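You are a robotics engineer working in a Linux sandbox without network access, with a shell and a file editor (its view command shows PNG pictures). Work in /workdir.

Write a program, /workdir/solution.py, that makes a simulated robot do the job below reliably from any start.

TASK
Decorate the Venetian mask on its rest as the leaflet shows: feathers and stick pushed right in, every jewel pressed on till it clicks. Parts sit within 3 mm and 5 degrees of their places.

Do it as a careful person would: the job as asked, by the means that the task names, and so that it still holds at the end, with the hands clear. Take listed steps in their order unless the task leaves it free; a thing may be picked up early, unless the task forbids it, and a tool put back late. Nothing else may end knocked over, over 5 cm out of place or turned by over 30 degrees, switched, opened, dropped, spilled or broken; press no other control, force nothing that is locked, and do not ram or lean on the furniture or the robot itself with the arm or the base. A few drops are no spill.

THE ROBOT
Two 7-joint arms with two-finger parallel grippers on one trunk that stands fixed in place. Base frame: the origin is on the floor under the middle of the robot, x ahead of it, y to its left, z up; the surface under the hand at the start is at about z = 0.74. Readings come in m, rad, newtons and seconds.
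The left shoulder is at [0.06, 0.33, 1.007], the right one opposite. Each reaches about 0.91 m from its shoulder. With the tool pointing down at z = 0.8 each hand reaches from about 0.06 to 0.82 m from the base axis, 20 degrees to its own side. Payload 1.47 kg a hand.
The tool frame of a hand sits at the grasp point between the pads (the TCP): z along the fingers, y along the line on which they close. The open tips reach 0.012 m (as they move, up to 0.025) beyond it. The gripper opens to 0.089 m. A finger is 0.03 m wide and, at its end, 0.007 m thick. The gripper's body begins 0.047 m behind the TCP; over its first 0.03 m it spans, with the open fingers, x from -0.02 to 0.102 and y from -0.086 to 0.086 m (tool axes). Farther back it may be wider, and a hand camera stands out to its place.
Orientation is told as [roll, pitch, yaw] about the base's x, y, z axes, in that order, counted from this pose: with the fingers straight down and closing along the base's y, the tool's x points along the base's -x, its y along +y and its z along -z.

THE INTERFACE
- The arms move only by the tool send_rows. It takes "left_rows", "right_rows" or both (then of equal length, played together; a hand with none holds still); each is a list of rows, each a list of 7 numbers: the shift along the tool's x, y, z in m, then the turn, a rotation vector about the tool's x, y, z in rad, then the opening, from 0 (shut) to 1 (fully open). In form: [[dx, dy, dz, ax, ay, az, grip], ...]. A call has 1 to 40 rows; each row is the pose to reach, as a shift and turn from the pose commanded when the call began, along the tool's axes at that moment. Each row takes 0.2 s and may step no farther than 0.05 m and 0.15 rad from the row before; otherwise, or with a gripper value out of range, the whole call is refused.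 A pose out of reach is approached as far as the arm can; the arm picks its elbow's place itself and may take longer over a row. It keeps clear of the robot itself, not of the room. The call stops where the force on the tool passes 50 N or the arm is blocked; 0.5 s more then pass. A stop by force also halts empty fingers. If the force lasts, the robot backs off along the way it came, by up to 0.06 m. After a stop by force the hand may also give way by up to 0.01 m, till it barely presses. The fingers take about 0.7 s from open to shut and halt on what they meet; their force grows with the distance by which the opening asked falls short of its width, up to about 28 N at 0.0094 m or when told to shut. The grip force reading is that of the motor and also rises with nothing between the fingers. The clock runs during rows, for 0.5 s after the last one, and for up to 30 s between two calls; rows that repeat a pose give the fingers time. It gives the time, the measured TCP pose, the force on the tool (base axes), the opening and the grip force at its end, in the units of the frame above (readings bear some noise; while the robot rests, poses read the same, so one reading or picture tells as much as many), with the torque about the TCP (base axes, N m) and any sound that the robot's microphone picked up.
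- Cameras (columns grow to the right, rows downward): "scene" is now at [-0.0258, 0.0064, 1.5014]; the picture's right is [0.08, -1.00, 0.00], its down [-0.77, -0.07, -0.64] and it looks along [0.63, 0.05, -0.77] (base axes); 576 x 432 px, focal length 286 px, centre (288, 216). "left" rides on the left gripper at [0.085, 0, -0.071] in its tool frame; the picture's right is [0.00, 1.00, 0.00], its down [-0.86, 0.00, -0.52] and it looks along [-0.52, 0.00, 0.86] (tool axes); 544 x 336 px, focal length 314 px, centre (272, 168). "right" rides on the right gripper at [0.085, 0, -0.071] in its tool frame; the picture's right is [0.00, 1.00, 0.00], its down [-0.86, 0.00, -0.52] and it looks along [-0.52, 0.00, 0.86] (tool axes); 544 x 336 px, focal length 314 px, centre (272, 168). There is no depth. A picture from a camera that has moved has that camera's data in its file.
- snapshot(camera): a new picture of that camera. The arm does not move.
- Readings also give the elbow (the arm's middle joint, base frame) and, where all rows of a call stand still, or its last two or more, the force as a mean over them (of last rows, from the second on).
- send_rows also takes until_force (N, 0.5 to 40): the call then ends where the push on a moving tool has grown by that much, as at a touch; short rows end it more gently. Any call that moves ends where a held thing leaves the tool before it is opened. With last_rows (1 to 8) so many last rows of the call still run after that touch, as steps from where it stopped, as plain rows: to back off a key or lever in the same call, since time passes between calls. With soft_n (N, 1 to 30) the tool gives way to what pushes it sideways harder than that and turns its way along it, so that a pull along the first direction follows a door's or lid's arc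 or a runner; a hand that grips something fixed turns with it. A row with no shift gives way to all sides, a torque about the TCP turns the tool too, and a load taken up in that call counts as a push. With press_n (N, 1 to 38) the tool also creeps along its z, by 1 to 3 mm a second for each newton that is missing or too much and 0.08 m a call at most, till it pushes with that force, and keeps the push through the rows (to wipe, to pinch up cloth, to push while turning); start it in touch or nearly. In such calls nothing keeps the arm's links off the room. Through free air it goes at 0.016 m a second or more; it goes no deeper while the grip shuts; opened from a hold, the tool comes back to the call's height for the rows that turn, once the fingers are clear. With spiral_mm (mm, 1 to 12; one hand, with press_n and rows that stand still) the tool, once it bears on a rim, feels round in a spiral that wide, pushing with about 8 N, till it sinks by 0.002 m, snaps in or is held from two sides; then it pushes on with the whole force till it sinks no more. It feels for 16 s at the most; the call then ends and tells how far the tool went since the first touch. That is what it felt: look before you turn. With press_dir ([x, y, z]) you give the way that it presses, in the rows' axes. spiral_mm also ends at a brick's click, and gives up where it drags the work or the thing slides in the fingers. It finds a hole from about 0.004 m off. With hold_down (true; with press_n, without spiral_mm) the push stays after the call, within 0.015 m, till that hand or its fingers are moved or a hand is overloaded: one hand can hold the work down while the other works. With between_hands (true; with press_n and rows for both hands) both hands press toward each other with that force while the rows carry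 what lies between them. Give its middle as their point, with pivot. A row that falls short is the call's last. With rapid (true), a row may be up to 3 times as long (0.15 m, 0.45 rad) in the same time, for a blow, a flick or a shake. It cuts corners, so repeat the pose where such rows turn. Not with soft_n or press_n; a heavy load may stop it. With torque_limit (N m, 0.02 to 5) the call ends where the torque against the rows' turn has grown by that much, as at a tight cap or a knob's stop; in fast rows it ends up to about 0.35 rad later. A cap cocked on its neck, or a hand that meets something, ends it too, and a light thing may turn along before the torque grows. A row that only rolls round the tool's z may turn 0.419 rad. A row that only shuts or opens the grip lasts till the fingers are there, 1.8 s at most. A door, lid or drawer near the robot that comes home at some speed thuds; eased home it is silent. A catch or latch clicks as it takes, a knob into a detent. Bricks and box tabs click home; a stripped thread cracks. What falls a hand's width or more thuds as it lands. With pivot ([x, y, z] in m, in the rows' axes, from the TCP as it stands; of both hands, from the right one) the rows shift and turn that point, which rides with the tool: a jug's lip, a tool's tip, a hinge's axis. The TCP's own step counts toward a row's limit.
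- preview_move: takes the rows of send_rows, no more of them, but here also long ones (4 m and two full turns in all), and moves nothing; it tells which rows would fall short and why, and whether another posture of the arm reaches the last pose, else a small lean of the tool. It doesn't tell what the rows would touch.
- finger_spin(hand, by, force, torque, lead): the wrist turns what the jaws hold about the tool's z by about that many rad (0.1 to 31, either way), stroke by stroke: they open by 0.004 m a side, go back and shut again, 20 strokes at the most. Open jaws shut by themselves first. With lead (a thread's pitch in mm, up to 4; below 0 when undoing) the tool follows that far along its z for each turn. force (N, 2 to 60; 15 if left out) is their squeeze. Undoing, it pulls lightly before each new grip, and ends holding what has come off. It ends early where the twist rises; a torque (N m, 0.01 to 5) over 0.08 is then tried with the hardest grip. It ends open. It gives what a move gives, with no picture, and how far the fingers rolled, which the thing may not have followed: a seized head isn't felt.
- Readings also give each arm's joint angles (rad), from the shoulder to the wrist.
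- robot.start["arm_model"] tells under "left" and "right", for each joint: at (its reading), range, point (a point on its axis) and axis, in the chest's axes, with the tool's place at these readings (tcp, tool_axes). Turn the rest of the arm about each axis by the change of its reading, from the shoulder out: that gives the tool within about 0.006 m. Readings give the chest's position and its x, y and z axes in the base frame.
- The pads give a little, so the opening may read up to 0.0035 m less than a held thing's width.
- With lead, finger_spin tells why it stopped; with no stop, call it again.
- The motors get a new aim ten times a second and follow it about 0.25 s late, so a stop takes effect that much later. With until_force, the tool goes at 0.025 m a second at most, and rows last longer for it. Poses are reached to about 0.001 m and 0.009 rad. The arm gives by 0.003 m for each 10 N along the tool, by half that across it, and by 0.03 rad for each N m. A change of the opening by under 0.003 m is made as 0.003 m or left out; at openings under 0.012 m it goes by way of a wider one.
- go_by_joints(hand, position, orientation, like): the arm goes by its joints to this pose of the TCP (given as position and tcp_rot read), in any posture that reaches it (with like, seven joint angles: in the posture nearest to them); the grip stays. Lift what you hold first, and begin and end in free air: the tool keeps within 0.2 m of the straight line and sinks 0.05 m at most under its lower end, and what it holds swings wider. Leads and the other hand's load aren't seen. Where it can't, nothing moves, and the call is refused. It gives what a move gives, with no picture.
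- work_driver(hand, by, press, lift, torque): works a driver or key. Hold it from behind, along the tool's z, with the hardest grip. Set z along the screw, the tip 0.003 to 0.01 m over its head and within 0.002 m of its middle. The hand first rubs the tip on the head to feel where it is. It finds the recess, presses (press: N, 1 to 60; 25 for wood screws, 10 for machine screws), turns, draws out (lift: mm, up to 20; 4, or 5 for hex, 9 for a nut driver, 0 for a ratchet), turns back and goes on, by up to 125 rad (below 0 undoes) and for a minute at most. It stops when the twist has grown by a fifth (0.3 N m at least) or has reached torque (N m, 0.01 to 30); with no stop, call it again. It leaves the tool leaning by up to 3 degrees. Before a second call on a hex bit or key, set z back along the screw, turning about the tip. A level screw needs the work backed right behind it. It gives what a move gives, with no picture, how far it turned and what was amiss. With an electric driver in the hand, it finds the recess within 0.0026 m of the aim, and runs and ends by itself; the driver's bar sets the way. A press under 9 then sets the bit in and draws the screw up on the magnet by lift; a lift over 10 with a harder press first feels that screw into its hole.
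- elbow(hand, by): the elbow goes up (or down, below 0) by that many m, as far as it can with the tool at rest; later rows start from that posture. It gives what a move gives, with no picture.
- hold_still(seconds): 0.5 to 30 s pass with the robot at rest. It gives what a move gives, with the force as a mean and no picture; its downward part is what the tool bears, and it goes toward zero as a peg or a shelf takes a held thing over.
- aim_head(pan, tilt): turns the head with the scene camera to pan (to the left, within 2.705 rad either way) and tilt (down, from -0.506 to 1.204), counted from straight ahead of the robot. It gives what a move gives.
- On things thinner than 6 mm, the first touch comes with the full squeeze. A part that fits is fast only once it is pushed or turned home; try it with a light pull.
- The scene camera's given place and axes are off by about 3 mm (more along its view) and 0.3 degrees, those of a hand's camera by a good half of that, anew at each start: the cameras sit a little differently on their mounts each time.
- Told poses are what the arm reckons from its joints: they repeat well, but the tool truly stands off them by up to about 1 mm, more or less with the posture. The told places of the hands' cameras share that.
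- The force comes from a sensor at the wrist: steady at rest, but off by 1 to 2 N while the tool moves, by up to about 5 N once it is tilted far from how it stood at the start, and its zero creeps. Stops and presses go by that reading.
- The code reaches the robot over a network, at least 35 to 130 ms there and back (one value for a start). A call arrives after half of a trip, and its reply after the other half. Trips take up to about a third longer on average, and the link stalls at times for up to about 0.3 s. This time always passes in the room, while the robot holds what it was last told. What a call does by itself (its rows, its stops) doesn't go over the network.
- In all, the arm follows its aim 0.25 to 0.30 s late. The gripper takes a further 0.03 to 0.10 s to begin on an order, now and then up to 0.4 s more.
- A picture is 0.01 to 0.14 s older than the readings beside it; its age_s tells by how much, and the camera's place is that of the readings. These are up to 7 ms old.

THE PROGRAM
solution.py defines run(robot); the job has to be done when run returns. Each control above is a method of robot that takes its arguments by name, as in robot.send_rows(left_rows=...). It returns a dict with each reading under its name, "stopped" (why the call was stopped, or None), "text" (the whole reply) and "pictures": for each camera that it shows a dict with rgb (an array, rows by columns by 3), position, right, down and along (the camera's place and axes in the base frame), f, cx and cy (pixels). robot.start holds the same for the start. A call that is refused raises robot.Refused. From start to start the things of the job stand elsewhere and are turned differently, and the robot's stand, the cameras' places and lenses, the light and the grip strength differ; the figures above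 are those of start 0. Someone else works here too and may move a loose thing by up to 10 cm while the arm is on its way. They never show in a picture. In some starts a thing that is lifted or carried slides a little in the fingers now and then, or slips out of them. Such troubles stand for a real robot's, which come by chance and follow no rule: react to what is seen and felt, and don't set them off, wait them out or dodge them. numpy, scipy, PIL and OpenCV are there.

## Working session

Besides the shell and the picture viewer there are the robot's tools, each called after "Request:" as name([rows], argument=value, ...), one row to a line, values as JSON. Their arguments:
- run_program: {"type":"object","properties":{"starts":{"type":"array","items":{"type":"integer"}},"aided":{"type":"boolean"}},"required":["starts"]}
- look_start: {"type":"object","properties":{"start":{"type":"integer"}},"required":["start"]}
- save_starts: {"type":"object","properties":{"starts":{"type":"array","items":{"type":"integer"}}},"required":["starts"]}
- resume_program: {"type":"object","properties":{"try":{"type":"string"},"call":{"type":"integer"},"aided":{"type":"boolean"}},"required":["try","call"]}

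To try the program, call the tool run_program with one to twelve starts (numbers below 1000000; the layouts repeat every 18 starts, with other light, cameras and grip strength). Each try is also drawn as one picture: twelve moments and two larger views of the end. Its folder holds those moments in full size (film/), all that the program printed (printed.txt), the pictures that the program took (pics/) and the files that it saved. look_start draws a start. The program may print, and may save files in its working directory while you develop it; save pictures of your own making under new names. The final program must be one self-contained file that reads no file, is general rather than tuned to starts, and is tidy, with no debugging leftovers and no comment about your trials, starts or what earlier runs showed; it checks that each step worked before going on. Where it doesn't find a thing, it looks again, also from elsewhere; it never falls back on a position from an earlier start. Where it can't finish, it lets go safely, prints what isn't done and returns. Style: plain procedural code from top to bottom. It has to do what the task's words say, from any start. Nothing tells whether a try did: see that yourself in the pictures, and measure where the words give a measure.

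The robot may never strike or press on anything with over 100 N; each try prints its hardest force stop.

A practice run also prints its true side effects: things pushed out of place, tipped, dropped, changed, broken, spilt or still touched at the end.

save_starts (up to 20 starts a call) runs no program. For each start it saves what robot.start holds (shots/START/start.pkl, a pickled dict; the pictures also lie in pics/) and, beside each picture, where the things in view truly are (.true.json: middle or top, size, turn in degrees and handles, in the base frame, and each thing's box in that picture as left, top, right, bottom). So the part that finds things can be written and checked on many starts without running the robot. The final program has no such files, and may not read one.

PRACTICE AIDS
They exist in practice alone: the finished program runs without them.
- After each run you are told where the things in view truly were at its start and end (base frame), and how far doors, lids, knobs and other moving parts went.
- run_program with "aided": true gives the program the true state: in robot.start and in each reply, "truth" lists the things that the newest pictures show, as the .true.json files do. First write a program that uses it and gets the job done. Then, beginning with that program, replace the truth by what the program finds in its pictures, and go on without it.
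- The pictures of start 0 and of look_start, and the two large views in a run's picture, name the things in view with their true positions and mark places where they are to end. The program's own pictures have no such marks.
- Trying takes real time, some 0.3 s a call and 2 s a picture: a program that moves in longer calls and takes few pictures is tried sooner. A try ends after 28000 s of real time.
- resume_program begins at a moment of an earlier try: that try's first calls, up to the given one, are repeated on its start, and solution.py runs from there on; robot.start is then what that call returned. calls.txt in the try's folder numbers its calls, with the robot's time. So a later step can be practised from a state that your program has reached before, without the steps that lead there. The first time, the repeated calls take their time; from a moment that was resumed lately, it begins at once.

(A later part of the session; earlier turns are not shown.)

```bash
cd /workdir/dev; cat p1_kit.py p2_motion.py
```

```text
"""Decorates the Venetian mask in the leaflet's order: stick and feathers, crown and brows,
frills and petal, then the jewels.

Every part is found by its colour and outline, first in the head camera and then in a hand
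camera. The hand cameras are calibrated on the mask itself. Poses are 4 x 4 matrices in metres.
"""
from contextlib import suppress

import cv2
import numpy as np
from numpy.linalg import inv, norm
from scipy.spatial.transform import Rotation

MM = 0.001
DEG = np.pi / 180
UP = np.array([0.0, 0.0, 1.0])


class Trouble(Exception):
    """A step did not work out."""


class OutOfReach(Trouble):
    """An arm fell short of a pose."""


class NotFound(Trouble):
    """A thing is nowhere in the work area."""


# ---------------------------------------------------------------- geometry

def pose(at=(0, 0, 0), yaw=0.0, pitch=0.0, roll=0.0):
    T = np.eye(4)
    T[:3, :3] = Rotation.from_euler('xyz', [roll, pitch, yaw]).as_matrix()
    T[:3, 3] = at
    return T


def twist(x):
    """The pose for a shift x[:3] and a rotation vector x[3:6]."""
    T = np.eye(4)
    T[:3, :3] = cv2.Rodrigues(np.array(x[3:6], float))[0]
    T[:3, 3] = x[:3]
    return T


def untwist(T):
    return np.r_[T[:3, 3], Rotation.from_matrix(T[:3, :3]).as_rotvec()]


def shifted(T, by):
    T = T.copy()
    T[:3, 3] += by
    return T


def raised(T, by):
    return shifted(T, UP * by)


def apply(T, points):
    return np.asarray(points) @ T[:3, :3].T + T[:3, 3]


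def unit(v):
    return v / (norm(v, axis=-1, keepdims=True) + 1e-12)


def wrap(angle):
    return (angle + np.pi) % (2 * np.pi) - np.pi


def yaw_of(T):
    return np.arctan2(T[1, 0], T[0, 0])


def tilt_of(T):
    return np.arccos(np.clip(T[2, 2], -1, 1))


def ramp(x, zero, one):
    return np.clip((x - zero) / (one - zero), 0, 1)


def outline(text, mirror=False):
    """A polygon from 'x,y' pairs in mm; with mirror, the text gives its left half."""
    points = np.array([pair.split(',') for pair in text.split()], float) * MM
    return np.vstack([points, points[-2:0:-1] * [1, -1]]) if mirror else points


def circle(centre, radius, count=12):
    angle = np.arange(count) * 2 * np.pi / count
    return np.asarray(centre) + radius * np.c_[np.cos(angle), np.sin(angle)]


# ---------------------------------------------------------------- the kit
# The mask's frame lies in the middle of its top face: x toward the feathers, y to the left.

BOARD_Z, TABLE_Z = -26 * MM, -37 * MM
BOARD = outline('-189,-420 151,-420 151,420 -189,420')
CARD = 4 * MM

RIM = """56.6,0 56.6,4 61.6,4 61,14.1 60.3,18.4 57.4,28.2 53.7,36.8 51.7,39.8 46.8,36.5 42.4,43
    47.4,46.4 40.2,54.9 32.4,61.9 30.4,65 29.5,67.3 29.1,71.2 29,86.3 28.1,91.8 25.4,103 22.8,110.4
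    19.3,118.2 12.8,130.1 -3.3,122 -9.6,119.1 -14.7,117.4 -26.6,114 -33.2,111.3 """
FACE = outline(RIM + """-30.7,106.7 -36.2,103.2 -42,98.6 -48,92.4 -51.6,86 -56.8,74.4 -60,63.1
    -60.3,55.8 -57.3,40.4 -56.2,29.7 -56.3,22.2 -57.6,15.6 -59.5,10.7 -62.4,5 -66.2,0""", True)
MASK = outline(RIM + '-45.2,102.8 -53.7,93.5 -61.2,77.4 -65.6,59 -61.4,23.5 -66.3,8.7 -73.8,0', True)
EYE = outline("""-14.3,89.6 -12.5,73.4 -12.5,67.1 -14.1,53.8 -15.3,48 -18.6,38 -22.7,30.7 -25.9,26.7
    -30.6,22.4 -39.1,17.4 -42,26.6 -43,31.8 -43.1,41.6 -41.4,52.3 -38.1,61.8 -32.5,71.7 -29.3,76.1
    -24.4,81.6""")
CROWN = outline("""101.7,0 96.4,4.5 88.1,10.7 83.3,13.9 80.3,15.2 77.7,16 69.6,16.4 73.1,20.9
    75.2,24.6 78.7,33.9 68.5,36.1 65.3,36.1 58.9,34.8 62.4,40.5 63.7,44.1 65.6,51.8 58.2,53.2
    55.2,53.3 45.9,51.1 50.2,59.1 53.7,69.8 46.7,69 43,68 34.8,64.6 27.5,50.2 23.4,42.8 17.9,33.6
    13.9,28.2 9.6,23.1 0.6,14.2 -7.3,7.7 -17.3,0""", True)
PETAL = outline("""68.2,0 57,10 49.3,16.3 45.9,18.5 41.6,20.4 35.5,22.2 31,23 25.7,23.1 19.3,21.8
    15.8,20.5 9.5,17.2 -2.1,9.6 -13.4,0""", True)
BROW = outline("""37.7,125.8 35,124.4 31.9,122.1 29.2,119.3 24.9,113.7 21.6,122.5 19.4,126.5 14,133.6
    12.4,123 11.7,115.1 11.5,91.9 10.1,74.9 7.3,59.2 3.4,46.8 -0.5,38.3 -7,28.4 -14.2,20.7
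    -19.2,15.8 -27.5,9.4 -40,1.4 -38,0.9 -18.2,0.9 -0.1,14.9 4.3,19.2 12.5,28.1 18.4,36.3 24.8,47.4
    32,62.1 40.8,77.2 35.6,76.4 31.8,74.4 41.5,92.8 43,97.2 45.8,108.7 39.9,106.6 37.6,105.4
    32.1,101 35.2,108.7 36.4,113.7""")
FRILL = outline("""-16.9,131.2 -24,124.4 -26,121.6 -28.2,115.5 -31.3,120 -36,124.4 -44.2,128.1
    -46.2,118.2 -46.4,113.5 -45.7,107.4 -50.8,109.4 -54.9,110.1 -61,109.6 -65.1,108.6 -62.4,98.6
    -58.5,91.2 -64.1,89.7 -66.4,88.3 -72.1,83 -65,74.6 -61.1,71.9 -53.2,68 -44.7,77.9 -37.5,85.8
    -30,92.7 -24.1,97 -11.2,104 -10.7,112.4 -11.1,118 -12.3,121.8""")

# A feather's or the stick's frame lies in the end that goes in, with x along it.
QUILL = outline('1.2,4 45,4 45,-4 1.2,-4')
VANE = outline("""44,0 44,1.5 50,4.8 56,7.4 64,10 74,12.4 85,13.9 96,14.5 106,14.3 116,13.3 126,11.2
    134,8.6 140,5.8 143.8,2.9 145.2,0""", True)
FERRULE = outline('0.5,4.5 26,4.5 26,-4.5 0.5,-4.5')
SHAFT = outline('26,4.5 135.5,4.5 135.5,-4.5 26,-4.5')
BALL = circle((145 * MM, 0), np.array([10, 7]) * MM)  # As it looks from over the shaft.

# The tops of the pegs.
PEGS = {name: np.array(top) * MM for name, top in {
    'upper middle': (46.8, 0, 14), 'lower middle': (18.8, 0, 14),
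    'left crown': (36.8, 38, 10), 'right crown': (36.8, -38, 10),
    'left inner brow': (10.8, 42, 10), 'right inner brow': (10.8, -42, 10),
    'left outer brow': (22.8, 91, 10), 'right outer brow': (22.8, -91, 10),
    'left cheek': (-38.2, 98, 10), 'right cheek': (-38.2, -98, 10),
    'left short': (-52.2, 82, 6), 'right short': (-52.2, -82, 6)}.items()}

# The middle of each socket's mouth, with x pointing out of it.
SOCKETS = {
    'purple feather': pose(np.array([58.8, 49.25, -11.1]) * MM, 33.75 * DEG),
    'orange feather': pose(np.array([73.8, 0, -11.1]) * MM, 0),
    'teal feather': pose(np.array([58.8, -49.25, -11.1]) * MM, -33.75 * DEG),
    'stick': pose(np.array([-58.0, -104.7, -11.6]) * MM, -147.9 * DEG)}

# Flat parts, drawn where they belong: colour, outline, pegs, layer, and the grip (x, y, heading,
# width). The grips put one pad along an edge and the other on a point opposite its middle.
FLATS = {
    'crown': ('purple', CROWN, ['upper middle', 'lower middle', 'left crown', 'right crown'], 1,
              (57, 49.5, 62, 53.8)),
    'left brow': ('yellow', BROW, ['left inner brow', 'left outer brow'], 1, (28.6, 105, 89.5, 34)),
    'right brow': ('yellow', BROW * [1, -1], ['right inner brow', 'right outer brow'], 1,
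                   (28.6, -105, -89.5, 34)),
    'left frill': ('pink', FRILL, ['left cheek', 'left short'], 1, (-51.9, 96.3, 46.5, 36.3)),
    'right frill': ('pink', FRILL * [1, -1], ['right cheek', 'right short'], 1,
                    (-51.9, -96.3, -46.5, 36.3)),
    'petal': ('pink', PETAL, ['upper middle', 'lower middle'], 2, (28.3, 0, 180, 46.2))}

# What the cameras look for: layers of (colour, height, thickness, outline, holes).
SHAPES = {'mask': [('white', 0, 0, FACE, [EYE, EYE * [1, -1]])],
          'stick': [('purple', 0, 0, SHAFT, []), ('quill', 1.5 * MM, 3 * MM, FERRULE, []),
                    ('quill', 0, 0, BALL, [])]}
SHAPES.update({name: [(colour, 0, CARD, edge, [circle(PEGS[peg][:2], 2.4 * MM) for peg in pegs])]
               for name, (colour, edge, pegs, _, _) in FLATS.items()})
SHAPES.update({colour + ' feather': [(colour, 0, 0, VANE, []), ('quill', 4 * MM, 8 * MM, QUILL, [])]
               for colour in ('purple', 'orange', 'teal')})

# The jewel for each peg, and the heading at which the fingers have room there.
JEWELS = {'upper middle': ('pearl', 180), 'lower middle': ('red', 180),
          'right crown': ('green', -90), 'left crown': ('green', 90),
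          'right outer brow': ('blue', -120), 'right inner brow': ('blue', -135),
          'left inner brow': ('blue', 135), 'left outer brow': ('blue', 120),
          'right cheek': ('teal', -90), 'left cheek': ('teal', 90)}
# ---------------------------------------------------------------- the arms

DOWN = np.diag([-1.0, 1.0, -1.0, 1.0])
SIDE = {'left': 1, 'right': -1}
OTHER = {'left': 'right', 'right': 'left'}
WIDE = 88.8 * MM
MOUNT = pose((0.085, 0, -0.071), 90 * DEG, 0, -0.5434)
EASY_POSTURE = [0.0, 0.3, 0.5, 1.9, -0.2, 1.1, 0.0]

state = {}
arms = {'left': {}, 'right': {}}


def tip_length(opening):
    """How far the fingertips, which swing on links, reach beyond the TCP."""
    return np.sqrt(0.055 ** 2 - (0.0355 - (WIDE - opening) / 2) ** 2) - 0.030


def tool(tips, heading, lean=0.0, opening=0.0):
    """The tool's pose with its fingertips at a point. The camera looks along the heading,
    and a lean over 0 tips the wrist that way."""
    return pose(tips, heading, lean) @ DOWN @ pose((0, 0, -tip_length(opening)))


def angles(T):
    return Rotation.from_matrix((T @ DOWN)[:3, :3]).as_euler('xyz')


def from_shoulder(hand, point):
    """Level distance and bearing of a point from that arm's shoulder."""
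    dx, dy = point[0] - 0.06, point[1] - 0.33 * SIDE[hand]
    return np.hypot(dx, dy), np.arctan2(dy, dx)


def wrist_room(hand, T):
    """How far the wrist stays from the end of its turn at this pose."""
    return abs(wrap(angles(T)[2] - from_shoulder(hand, T[:3, 3])[1]))


def read(reply):
    state['reply'] = reply
    if any(sound in str(reply.get('heard')) for sound in ('snap', 'click')):
        state['clicked'] = True
    for hand, arm in arms.items():
        roll, pitch, yaw = reply[hand + '_tcp_rot']
        arm['at'] = pose(reply[hand + '_position'] + arm['offset'], yaw, pitch, roll) @ DOWN
        arm['force'] = np.array(reply[hand + '_contact_force'])
        arm['opening'] = reply[hand + '_opening']
        arm['joints'] = np.array(reply[hand + '_joint angles'])


def track_aim(hand, asked, stopped):
    """Rows count from the commanded pose, which is not told. It lies close to the measured pose,
    but for the way by which the arm gives under a load."""
    arm = arms[hand]
    load = max(0.0, norm(arm['force']) - 1)
    slack = 0.3 * MM if stopped else 0.6 * MM + 1.2 * MM * load
    gap = np.clip((asked[:3, 3] - arm['at'][:3, 3]) * (1 if load else 0.7), -slack, slack)
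    turn = untwist(inv(arm['at']) @ asked)[3:]
    turn *= min(0.9, (0.005 + 0.002 * load) / (norm(turn) + 1e-9))
    arm['aim'] = shifted(arm['at'] @ twist(np.r_[0, 0, 0, turn]), gap)


def between(hand, A, B, yaw, step):
    """Poses from A to B, turning the way round that the wrist allows; also the yaw reached."""
    a, b = angles(A), angles(B)
    a[2] = yaw
    b[2] = yaw + wrap(b[2] - yaw)
    way = B[:3, 3] - A[:3, 3]
    middle = from_shoulder(hand, B[:3, 3])[1] + SIDE[hand] * np.pi
    if abs(b[2] - middle) > np.pi + (0.6 if abs(b[2] - a[2]) < 0.3 else 0.15):
        b[2] = middle + wrap(b[2] - middle)
    count = int(max(norm(way) / step, norm(b - a) / min(0.13, 12 * step))) + 1
    shares = np.arange(1, count + 1) / count
    return [pose(A[:3, 3] + way * s, *(a + (b - a) * s)[::-1]) @ DOWN for s in shares], b[2]


def move(hand, *targets, opening=None, step=35 * MM, rest=0, **options):
    """Moves through the targets; tells whether a touch ended the move."""
    arm = arms[hand]
    if opening is not None:
        arm['grip'] = float(np.clip(opening / WIDE, 0, 1))
    poses, yaw = [], arm['yaw']
    for A, B in zip((arm['aim'],) + targets, targets or (arm['aim'],)):
        more, yaw = between(hand, A, B, yaw, step)
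        poses += more
    poses += poses[-1:] * rest
    for first in range(0, len(poses), 40):
        part = poses[first:first + 40]
        rows = [untwist(inv(arm['aim']) @ T).tolist() + [arm['grip']] for T in part]
        reply = state['robot'].send_rows(**{hand + '_rows': rows}, **options)
        read(reply)
        track_aim(hand, part[-1], bool(reply['stopped']) or 'press_n' in options)
        note_yaw(hand)
        if arm['taken'] is not None and ('left the tool' in str(reply['stopped']) or not holds(hand)):
            arm['taken'] = None
            raise Trouble('it slipped out of the fingers')
        if reply['stopped'] and options:
            return True
        if reply['stopped']:
            raise Trouble(reply['stopped'])
        off = untwist(inv(arm['at']) @ part[-1])
        if not options and (norm(off[:3]) > 10 * MM or norm(off[3:]) > 0.06):
            arm['strained'] = True
            raise OutOfReach(f'the {hand} arm fell short')
    return False


def holds(hand):
    return arms[hand]['opening'] > arms[hand]['grip'] * WIDE + 1.5 * MM


def note_yaw(hand):
    """Keeps the tool's yaw unwrapped, going by the last joint."""
    arm = arms[hand]
    about = from_shoulder(hand, arm['at'][:3, 3])[1] + SIDE[hand] * (np.pi + arm['joints'][6])
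    arm['yaw'] = about + wrap(angles(arm['aim'])[2] - about)


def set_grip(hand, opening):
    move(hand, opening=opening, rest=1)


def feel(hand, *targets, force=2.5, step=1.2 * MM):
    """Moves slowly; tells whether something was touched."""
    return move(hand, *targets, step=step, until_force=force)


def approach(hand, T, opening=None):
    """Moves through what should be free air, ready to stop."""
    if move(hand, T, opening=opening, step=5 * MM, rest=1, until_force=5):
        raise Trouble(f'the {hand} hand met something')


def above(T):
    return raised(T, max(0.0, state['safe z'] - T[2, 3]))


def travel(hand, T, opening=None):
    """Goes to a pose at a height that clears the mask, turning well in front of the leaflet."""
    def drawn_back(P):
        beyond = (inv(state['board']) @ P)[0, 3] - 40 * MM
        return shifted(above(P), -state['board'][:3, 0] * max(0.0, beyond))

    park(OTHER[hand])
    state['hand'], now = hand, arms[hand]['aim']
    if now[2, 3] < state['safe z'] - 2 * MM:
        move(hand, above(now), step=12 * MM)
    turns = abs(wrap(angles(T)[2] - angles(now)[2])) > 20 * DEG or wrist_room(hand, T) < 30 * DEG
    move(hand, *[drawn_back(now), drawn_back(T)] * int(turns), above(T), opening=opening, rest=1)
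    if T[2, 3] < state['safe z']:
        approach(hand, T)


def is_wound(hand):
    """Whether an arm's joints have drifted so far that it is inexact or cannot go on."""
    return arms[hand]['strained'] or max(abs(arms[hand]['joints'][[0, 2, 4]])) > 2.1


def park(hand):
    """Takes a hand out of the way, and unwinds its arm there."""
    arm = arms[hand]
    T = tool((0.30, 0.60 * SIDE[hand], 0.98), 110 * DEG * SIDE[hand])
    if norm(arm['at'][:3, 3] - T[:3, 3]) < 0.02:
        return
    with suppress(OutOfReach):
        move(hand, raised(arm['aim'], max(0.0, 0.90 - arm['aim'][2, 3])), T)
    if is_wound(hand):
        read(state['robot'].go_by_joints(hand=hand, position=(T[:3, 3] - arm['offset']).tolist(),
                                         orientation=angles(T).tolist(), like=EASY_POSTURE))
        arm.update(aim=arm['at'], strained=False)
        note_yaw(hand)


def begin(robot):
    state.clear()
    state.update({'robot': robot, 'safe z': 0.86, 'mask': pose((0.5, 0, 0.74 - TABLE_Z)),
                  'mask known': False, 'calibrated': False, 'work': list(SHAPES['mask']),
                  'done': [], 'overviews': {}, 'on peg': None, 'clicked': False,
                  'gains': {camera: np.ones(3) for camera in ('scene', 'left', 'right')}})
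    for arm in arms.values():
        arm.update(offset=np.zeros(3), grip=1.0, mount=MOUNT, taken=None, strained=False)
    read(robot.start)
    for hand, arm in arms.items():
        arm['aim'] = arm['at']
        note_yaw(hand)
```

```bash
cd /workdir/dev; cat p3_vision.py p5_find.py
```

```text
# ---------------------------------------------------------------- pictures

# Hue and its spread in degrees, and the saturation from which a colour counts.
COLOURS = {'red': (356, 9, 0.5), 'pink': (336, 11, 0.35), 'purple': (272, 22, 0.25),
           'blue': (227, 16, 0.4), 'teal': (183, 17, 0.35), 'green': (135, 22, 0.35),
           'yellow': (48, 9, 0.65), 'orange': (25, 9, 0.68),
           'gold': (41, 12, 0.65), 'quill': (43, 11, 0.62)}


def picture(camera):
    shot = state['robot'].snapshot(camera=camera)['pictures'][camera]
    view = {'camera': camera, 'f': shot['f'], 'middle': np.array([shot['cx'], shot['cy']]) - 0.5,
            'rgb': cv2.GaussianBlur(np.float32(shot['rgb'] * state['gains'][camera]), (0, 0), 0.6),
            'clear': np.ones(shot['rgb'].shape[:2], np.float32)}
    if camera == 'scene':
        view['at'] = pose(shot['position'])
        view['at'][:3, :3] = np.c_[shot['right'], shot['down'], shot['along']]
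        return view
    arm = arms[camera]
    view['tool'] = arm['at']
    view['at'] = arm['at'] @ arm['mount']
    half, tip = arm['opening'] / 2, tip_length(arm['opening'])
    for side in (1, -1):
        for thick, low, high in ((7, 0, 11), (12, 10, 28), (22, 27, 50)):
            cover(view, apply(arm['at'], [(x * MM, side * (half + y * MM), tip - z * MM)
                                          for x in (-16, 16) for y in (0, thick)
                                          for z in (low, high)]))
    return view


def project(view, points):
    seen = apply(inv(view['at']), points)
    return seen[..., :2] / np.maximum(seen[..., 2:], 0.01) * view['f'] + view['middle']


def onto(view, pixels, z):
    """Where the rays through pixels meet a level."""
    flat = (np.asarray(pixels) - view['middle']) / view['f']
    rays = np.insert(flat, 2, 1, axis=-1) @ view['at'][:3, :3].T
    return view['at'][:3, 3] + rays * (z - view['at'][2, 3]) / np.minimum(rays[..., 2:], -0.05)


def sample(image, pixels):
    pixels = np.float32(np.clip(pixels, -9, 999))
    return cv2.remap(image, pixels[..., 0], pixels[..., 1], cv2.INTER_LINEAR)


def cover(view, points, convex=True):
    """Marks what lies behind these points as hidden."""
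    corners = np.int32(np.round(project(view, points)))
    corners = cv2.convexHull(corners) if convex else corners
    cv2.fillPoly(view['clear'], [corners], 0)
    cv2.polylines(view['clear'], [corners], True, 0, 5)


def cover_part(view, shape, T):
    for _, top, thickness, edge, _ in shape:
        for z in (top, top - thickness):
            cover(view, apply(T, np.insert(edge, 2, z, axis=1)), False)


def likeness(view, colour):
    """How well each pixel fits a colour, from 0 to 1."""
    if colour in view:
        return view[colour]
    hue, saturation, value = cv2.split(cv2.cvtColor(view['rgb'], cv2.COLOR_RGB2HSV))
    if colour == 'white':
        bright = np.percentile(value, 80)
        fit = ramp(saturation, 0.28, 0.14) * ramp(value, 0.35 * bright, 0.6 * bright)
    else:
        middle, width, least = COLOURS[colour]
        fit = (ramp(abs((hue - middle + 180) % 360 - 180), 1.4 * width, 0.8 * width)
               * ramp(saturation, least - 0.09, least + 0.09) * ramp(value, 8, 20))
    if colour == 'quill':  # Where it mirrors the lamp, it is pale yellow or white.
        pale = ramp(abs(hue - 54), 14, 10) * ramp(saturation, 0.04, 0.1) + ramp(view['rgb'].min(2), 220, 235)
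        fit = np.maximum(fit, np.minimum(pale, 1) * ramp(value / np.median(value), 1.2, 1.35))
    if colour == 'orange':  # Shadows on the board have the same hue.
        fit *= ramp(value / (cv2.dilate(value * fit, np.ones((25, 25))) + 1), 0.6, 0.75)
    view[colour] = np.float32(fit)
    return view[colour]


def plan_view(view, frame, extent, cell):
    """The pixels at which a level grid round a frame is seen; rows run along y, columns along x."""
    x, y = (np.arange(-int(half / cell), int(half / cell) + 1) * cell for half in extent)
    grid = np.dstack([*np.meshgrid(x, y), np.zeros((len(y), len(x)))])
    return apply(frame, grid), project(view, apply(frame, grid))


# ---------------------------------------------------------------- finding parts by their outlines

def middle_of(shape):
    points = np.vstack([layer[3] for layer in shape])
    middle = (points.min(0) + points.max(0)) / 2
    return np.r_[middle, 0], norm(points - middle, axis=1).max()


def search(view, shape, frame, extent, cell, yaws):
    """Slides and turns a part's outline over a level area; gives the best score and pose."""
    middle, radius = middle_of(shape)
    half = int(radius / cell) + 5
    grid, pixels = plan_view(view, frame, np.add(extent, half * cell), cell)
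    clear = sample(view['clear'], pixels)
    maps = [sample(likeness(view, layer[0]), pixels) * clear + 0.15 * (1 - clear)
            for layer in shape]
    best = -1, frame
    for yaw in yaws:
        place = pose(yaw=yaw) @ pose(-middle)
        stamps = np.zeros((len(maps), 2 * half + 1, 2 * half + 1), np.float32)
        for stamp, (_, _, _, edge, holes) in zip(stamps, shape):
            cv2.fillPoly(stamp, [np.int32(apply(place, np.insert(p, 2, 0, 1))[:, :2] / cell + half + 0.5)
                                 for p in [edge] + holes], 1)
        whole = stamps.max(0)
        ring = cv2.dilate(whole, np.ones((9, 9))) - whole
        scores = sum(cv2.matchTemplate(seen, stamp - 0.7 * ring * stamp.sum() / ring.sum(), cv2.TM_CCORR)
                     for seen, stamp in zip(maps, stamps)) / whole.sum()
        _, score, _, (column, row) = cv2.minMaxLoc(scores)
        if score > best[0]:
            best = score, pose(grid[row + half, column + half], yaw_of(frame)) @ place
    return best


def edge_points(polygon, is_hole):
    """Points along a polygon, and normals that point away from the material."""
    ends = np.roll(polygon, -1, axis=0)
    lengths = np.r_[0, np.cumsum(norm(ends - polygon, axis=1))]
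    steps = np.arange(0.6 * MM, lengths[-1], min(1.5 * MM, lengths[-1] / 24))
    side = np.searchsorted(lengths, steps) - 1
    along = unit(ends - polygon)[side]
    sign = np.sign(cv2.contourArea(np.float32(polygon), True)) * (-1 if is_hole else 1)
    return polygon[side] + along * (steps - lengths[side])[:, None], sign * along[:, ::-1] * [1, -1]


def match_edges(view, shape, T, reach):
    """Looks across a part's outline for its edge. Gives a row for each point in sight: its place
    on the part, the pixel found, the direction across the edge and a weight."""
    rows, sight = [], dict(view, clear=view['clear'].copy())
    across = np.arange(-reach - 2.5, reach + 2.6, 0.5)
    for layer in reversed(shape):
        colour, top, thickness, edge, holes = layer
        for polygon in [edge] + holes:
            points, out = edge_points(polygon, polygon is not edge)
            points, out = np.insert(points, 2, top, axis=1), np.insert(out, 2, 0, axis=1)
            pixels, beside, foot = (project(view, apply(T, points + step))
                                    for step in (0, np.cross(UP, out) * 1e-4, -UP * thickness))
            normals = unit(beside - pixels)[:, ::-1] * [-1, 1]
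            wall = np.sum((foot - pixels) * normals, axis=1)
            line = pixels[:, None] + normals[:, None] * across[:, None]
            like, rgb = sample(likeness(view, colour), line), sample(view['rgb'], line)
            change = norm(rgb[:, :-2] - rgb[:, 2:], axis=2)
            before, here, after = change[:, 3:-5], change[:, 4:-4], change[:, 5:-3]
            strength = (ramp(like[:, :-10] - like[:, 10:] * (wall < 1)[:, None], 0.1, 0.5)
                        * ramp(here, 2, 6) * (here >= before) * (here >= after))
            best = np.arange(len(points)), np.argmax(here * strength, axis=1)
            bend = np.minimum(before[best] - 2 * here[best] + after[best], -1e-3)
            offset = across[5:-5][best[1]] + np.clip((before[best] - after[best]) / bend / 4, -0.5, 0.5)
            # Where the side wall shows, the edge found may be its top or its foot.
            points[:, 2] -= thickness * ((wall > 0) & (offset > wall / 2))
            weight = strength[best] * np.where(wall < 1, 1, 0.4 if reach < 3 else 0.1)
            in_sight = sample(sight['clear'], line[:, abs(across) <= 2]).min(1) > 0.99
            rows.append(np.c_[points, pixels + normals * offset[:, None], normals, weight][in_sight])
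        cover_part(sight, [layer], T)
    return np.vstack(rows)


def misfit(view, T, rows):
    return np.sum((project(view, apply(T, rows[:, :3])) - rows[:, 3:5]) * rows[:, 5:7], axis=1)


def fit_outline(views, shape, T, spread, reaches=(8, 4, 2), mount_spread=None):
    """Refines a part's pose on its edges; spread tells how far off its x, y, z and turns may be.
    With mount_spread the camera's place on the hand is refined too. Gives the pose, and the
    share of the outline in sight that fits."""
    middle = pose(middle_of(shape)[0])
    scale = np.r_[0.3, spread, [] if mount_spread is None else mount_spread]
    cameras = [view['at'] for view in views]

    def place(x):
        if mount_spread is not None:
            for view, camera in zip(views, cameras):
                view['at'] = camera @ twist((x * scale)[7:])
        return T @ middle @ twist((x * scale)[1:7]) @ inv(middle)

    def errors(x):
        P = place(x)
        return np.concatenate([misfit(v, P, rows) for v, rows in zip(views, matches)]) + x[0] * scale[0]

    x = np.zeros(len(scale))
    for reach in reaches:
        P = place(x)
        matches = [match_edges(view, shape, P, reach) for view in views]
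        strength = np.concatenate([rows[:, 7] for rows in matches])
        for width in (reach / 1.5, reach / 3, reach / 4):
            error = errors(x)
            slopes = np.array([errors(x + d) - error for d in np.eye(len(x)) * 0.01]) / 0.01
            weighted = slopes * strength / (1 + (error / width) ** 2) ** 2
            x = x - np.linalg.solve(weighted @ slopes.T + np.eye(len(x)), weighted @ error + x)
    fits = np.sum((abs(errors(x)) < 1.2) * (strength > 0.15))
    return place(x), fits / max(len(strength), 20)


def spread(level, height, tilt, turn):
    return np.array([level * MM, level * MM, height * MM, tilt * DEG, tilt * DEG, turn * DEG])


def balance_white(view, T):
    """Sets a camera's colour gains by the mask's white card."""
    spots = np.array([(x, y, 0) for x in range(-8, 30, 4) for y in range(-60, 61, 4)]) * MM
    pixels = project(view, apply(T, spots))[None]
    white = np.median(sample(view['rgb'], pixels)[sample(view['clear'], pixels) > 0.99], axis=0)
    state['gains'][view['camera']] *= np.clip(white.mean() / white, 0.7, 1.4)


# ---------------------------------------------------------------- the mask and the work area

REACH = 0.70

# Where the fingertips stand for the pictures of the work area, in the board's frame.
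STANDS = [(85, 270, 190), (85, -270, 190), (70, 0, 190), (-125, 270, 120), (-125, 120, 120),
          (-125, -80, 120), (-125, -280, 120), (-10, 170, 150), (-10, -170, 150),
          (60, 430, 220), (60, -430, 220), (-90, 430, 220), (-90, -430, 220)]


def find_mask():
    for hand in arms:
        park(hand)
    for pan, tilt in ((0, 0.98), (0.4, 0.9), (-0.4, 0.9), (0, 0.7)):
        read(state['robot'].aim_head(pan=pan, tilt=tilt))
        view = picture('scene')
        score, M = search(view, state['work'], pose((0.5, 0, state['mask'][2, 3])), (0.25, 0.35), 4 * MM,
                          np.arange(-90, 91, 6) * DEG)
        if score > (0.6 if len(state['work']) == 1 else 0.4):
            M = fit_outline([view], state['work'], M, spread(10, 0.01, 0.01, 5), (3, 2))[0]
            state['mask'] = state['board'] = M
            return
    raise NotFound('the mask is not in sight')


def calibrate(hand):
    """Fits a hand camera's mount and the mask's pose to pictures from all sides and one touch."""
    M, side, views = state['mask'], SIDE[hand], []
    for heading, x, y, z in ((250, 0, 0, 70), (270, 0, 0, 70), (180, 0, -45, 70), (180, 0, 45, 70),
                             (90, 0, 0, 70), (20, 20, 0, 35)):
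        travel(hand, M @ tool(np.array([x, y * side, z]) * MM, heading * side * DEG), WIDE)
        views.append(picture(hand))
        if len(views) == 1:
            score, M = search(views[0], state['work'], M, (0.03, 0.03), 2 * MM, np.arange(-8, 9, 2) * DEG)
            if score < 0.4:
                raise Trouble('the mask is not where it was seen')
            balance_white(views[0], M)
    bridge = M @ tool((-25 * MM, 0, 0), 20 * side * DEG)
    move(hand, raised(bridge, 25 * MM), opening=0, rest=4)
    approach(hand, raised(bridge, 8 * MM))
    if not feel(hand, raised(bridge, -12 * MM), step=MM):
        raise Trouble('the mask was not felt')
    M = raised(M, arms[hand]['at'][2, 3] - bridge[2, 3])
    M, share = fit_outline(views[1:], state['work'], M, spread(5, 0.1, 0.1, 2), (12, 8, 4, 2, 2),
                           spread(3, 3, 0.3, 0.3))
    if share < 0.75:
        raise Trouble('the pictures of the mask do not agree')
    arms[hand]['mount'] = inv(views[1]['tool']) @ views[1]['at']
    state['mask'] = state['board'] = pose(M[:3, 3], yaw_of(M))
    state['safe z'] = M[2, 3] + 58 * MM
    return M


def prepare():
    """Finds the mask. The first time, it also makes both hands agree on where it is."""
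    find_mask()
    if state['calibrated']:
        hand = hand_for(state['mask'][:3, 3], reach=0)
        travel(hand, state['mask'] @ tool((0, 0, 90 * MM), np.pi), WIDE)
        state['board'] = follow_mask(picture(hand), ((6, (16, 8, 4, 2)),))
    else:
        by_left, by_right = calibrate('left'), calibrate('right')
        state['mask'] = state['board'] = pose(by_right[:3, 3], (yaw_of(by_left) + yaw_of(by_right)) / 2)
        gap, left = (by_right - by_left)[:3, 3], arms['left']
        left.update(offset=left['offset'] + gap, at=shifted(left['at'], gap), aim=shifted(left['aim'], gap))
    state.update({'calibrated': True, 'mask known': True})


def follow_mask(view, tries=((1, (4, 2, 2)), (6, (16, 8, 4, 2)))):
    """Brings the mask's pose up to date: it has some play on its rest, and the board is loose."""
    for play, reaches in tries:
        M, share = fit_outline([view], state['work'], state['mask'], spread(play, 0.01, 0.01, play / 3), reaches)
        if share > 0.6:
            state['mask'] = M
            return M
    state['mask known'] = False
    raise Trouble('the mask is not where it was')


def overview(stand, hand=None):
    T = state['board'] @ tool(np.array(stand) * MM, np.pi, 0, WIDE)
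    hand = hand or hand_for(T[:3, 3], reach=0.62)
    travel(hand, T, WIDE)
    return picture(hand)


def overviews(guess):
    """Pictures of the work area: first those at hand, then new ones. These begin where the last
    attempt ended, or else near a guess in the board's frame."""
    yield from reversed(list(state['overviews'].values()))
    near = apply(inv(state['board']), state['ended at']) / MM if state['attempt'] else guess
    for stand in sorted(STANDS, key=lambda s: np.hypot(2 * (s[0] - 40 - near[0]), s[1] - near[1])):
        state['overviews'].pop(stand, None)
        state['overviews'][stand] = overview(stand)
        yield state['overviews'][stand]


def bare_board(view):
    """A grid over the board, the pixels at which it is seen, and where these show smooth wood."""
    grid, pixels = plan_view(view, state['board'] @ pose((*BOARD.mean(0), BOARD_Z)), np.ptp(BOARD, axis=0) / 2, 2 * MM)
    hue, saturation, value = cv2.split(cv2.cvtColor(sample(cv2.blur(view['rgb'], (3, 3)), pixels), cv2.COLOR_RGB2HSV))
    usual = cv2.medianBlur(np.uint8(np.clip(value, 0, 255)), 11)
    bare = (abs(hue - 32) < 12) & (abs(saturation - 0.39) < 0.24) & (abs(value - usual) < 0.09 * usual + 2)
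    return grid, pixels, bare & (sample(view['clear'], pixels) > 0.99)


def room_at(bare, points):
    """How far points lie from all that is not bare board."""
    room = cv2.distanceTransform(np.pad(np.uint8(bare), 1), cv2.DIST_L2, 5) * 2 * MM
    return sample(room, (apply(inv(state['board']), points)[..., :2] - BOARD[0]) / (2 * MM) + 1)


def forget(point, radius):
    """Blanks a place in the pictures at hand, since what they show there is out of date."""
    for view in state['overviews'].values():
        cover(view, np.insert(circle(point[:2], radius), 2, point[2], axis=1))


def hand_for(*points, reach=REACH):
    """The hand at work if it reaches the points, else the one that is nearer to them."""
    far = {hand: max(from_shoulder(hand, point)[0] for point in points) for hand in arms}
    return state['hand'] if far[state['hand']] < reach else min(far, key=far.get)


def take(hand, G, width, room, squeeze, lift=MM):
    """Lowers the open fingers round a thing and shuts them on it; gives the tool's pose."""
    arm = arms[hand]
    opening = width + 2 * room
    approach(hand, raised(G, 16 * MM), opening)
    if feel(hand, G, step=1.6 * MM):
        if arm['at'][2, 3] > G[2, 3] + 3.5 * MM:
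            raise Trouble('the fingers came down on something')
        move(hand, raised(arm['aim'], lift + tip_length(width) - tip_length(opening)))
    set_grip(hand, width - squeeze)
    if abs(arm['opening'] - width) > 3 * MM:
        set_grip(hand, opening)
        raise Trouble('the grip missed')
    arm['taken'] = arm['at']
    return arm['at']


def release(hand, room, *way_out):
    """Opens the fingers by so much a side and lifts them clear."""
    arms[hand]['taken'] = None
    set_grip(hand, arms[hand]['opening'] + 2 * room)
    move(hand, *way_out or [above(arms[hand]['aim'])], step=8 * MM, rest=1)


def let_go():
    """Puts what a hand holds back where it was taken, lifts the hands clear and unwinds the arms."""
    for hand, arm in arms.items():
        with suppress(OutOfReach):
            if arm['taken'] is not None:
                T = arm['taken']
                if norm(arm['at'][:2, 3] - T[:2, 3]) > 3 * MM:
                    travel(hand, above(T))
                feel(hand, T, step=2 * MM)
                release(hand, 3 * MM)
            elif arm['at'][2, 3] < state['safe z'] - 2 * MM:
                move(hand, above(arm['aim']), step=8 * MM)
        if is_wound(hand) and arm['taken'] is None:
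            park(hand)
```

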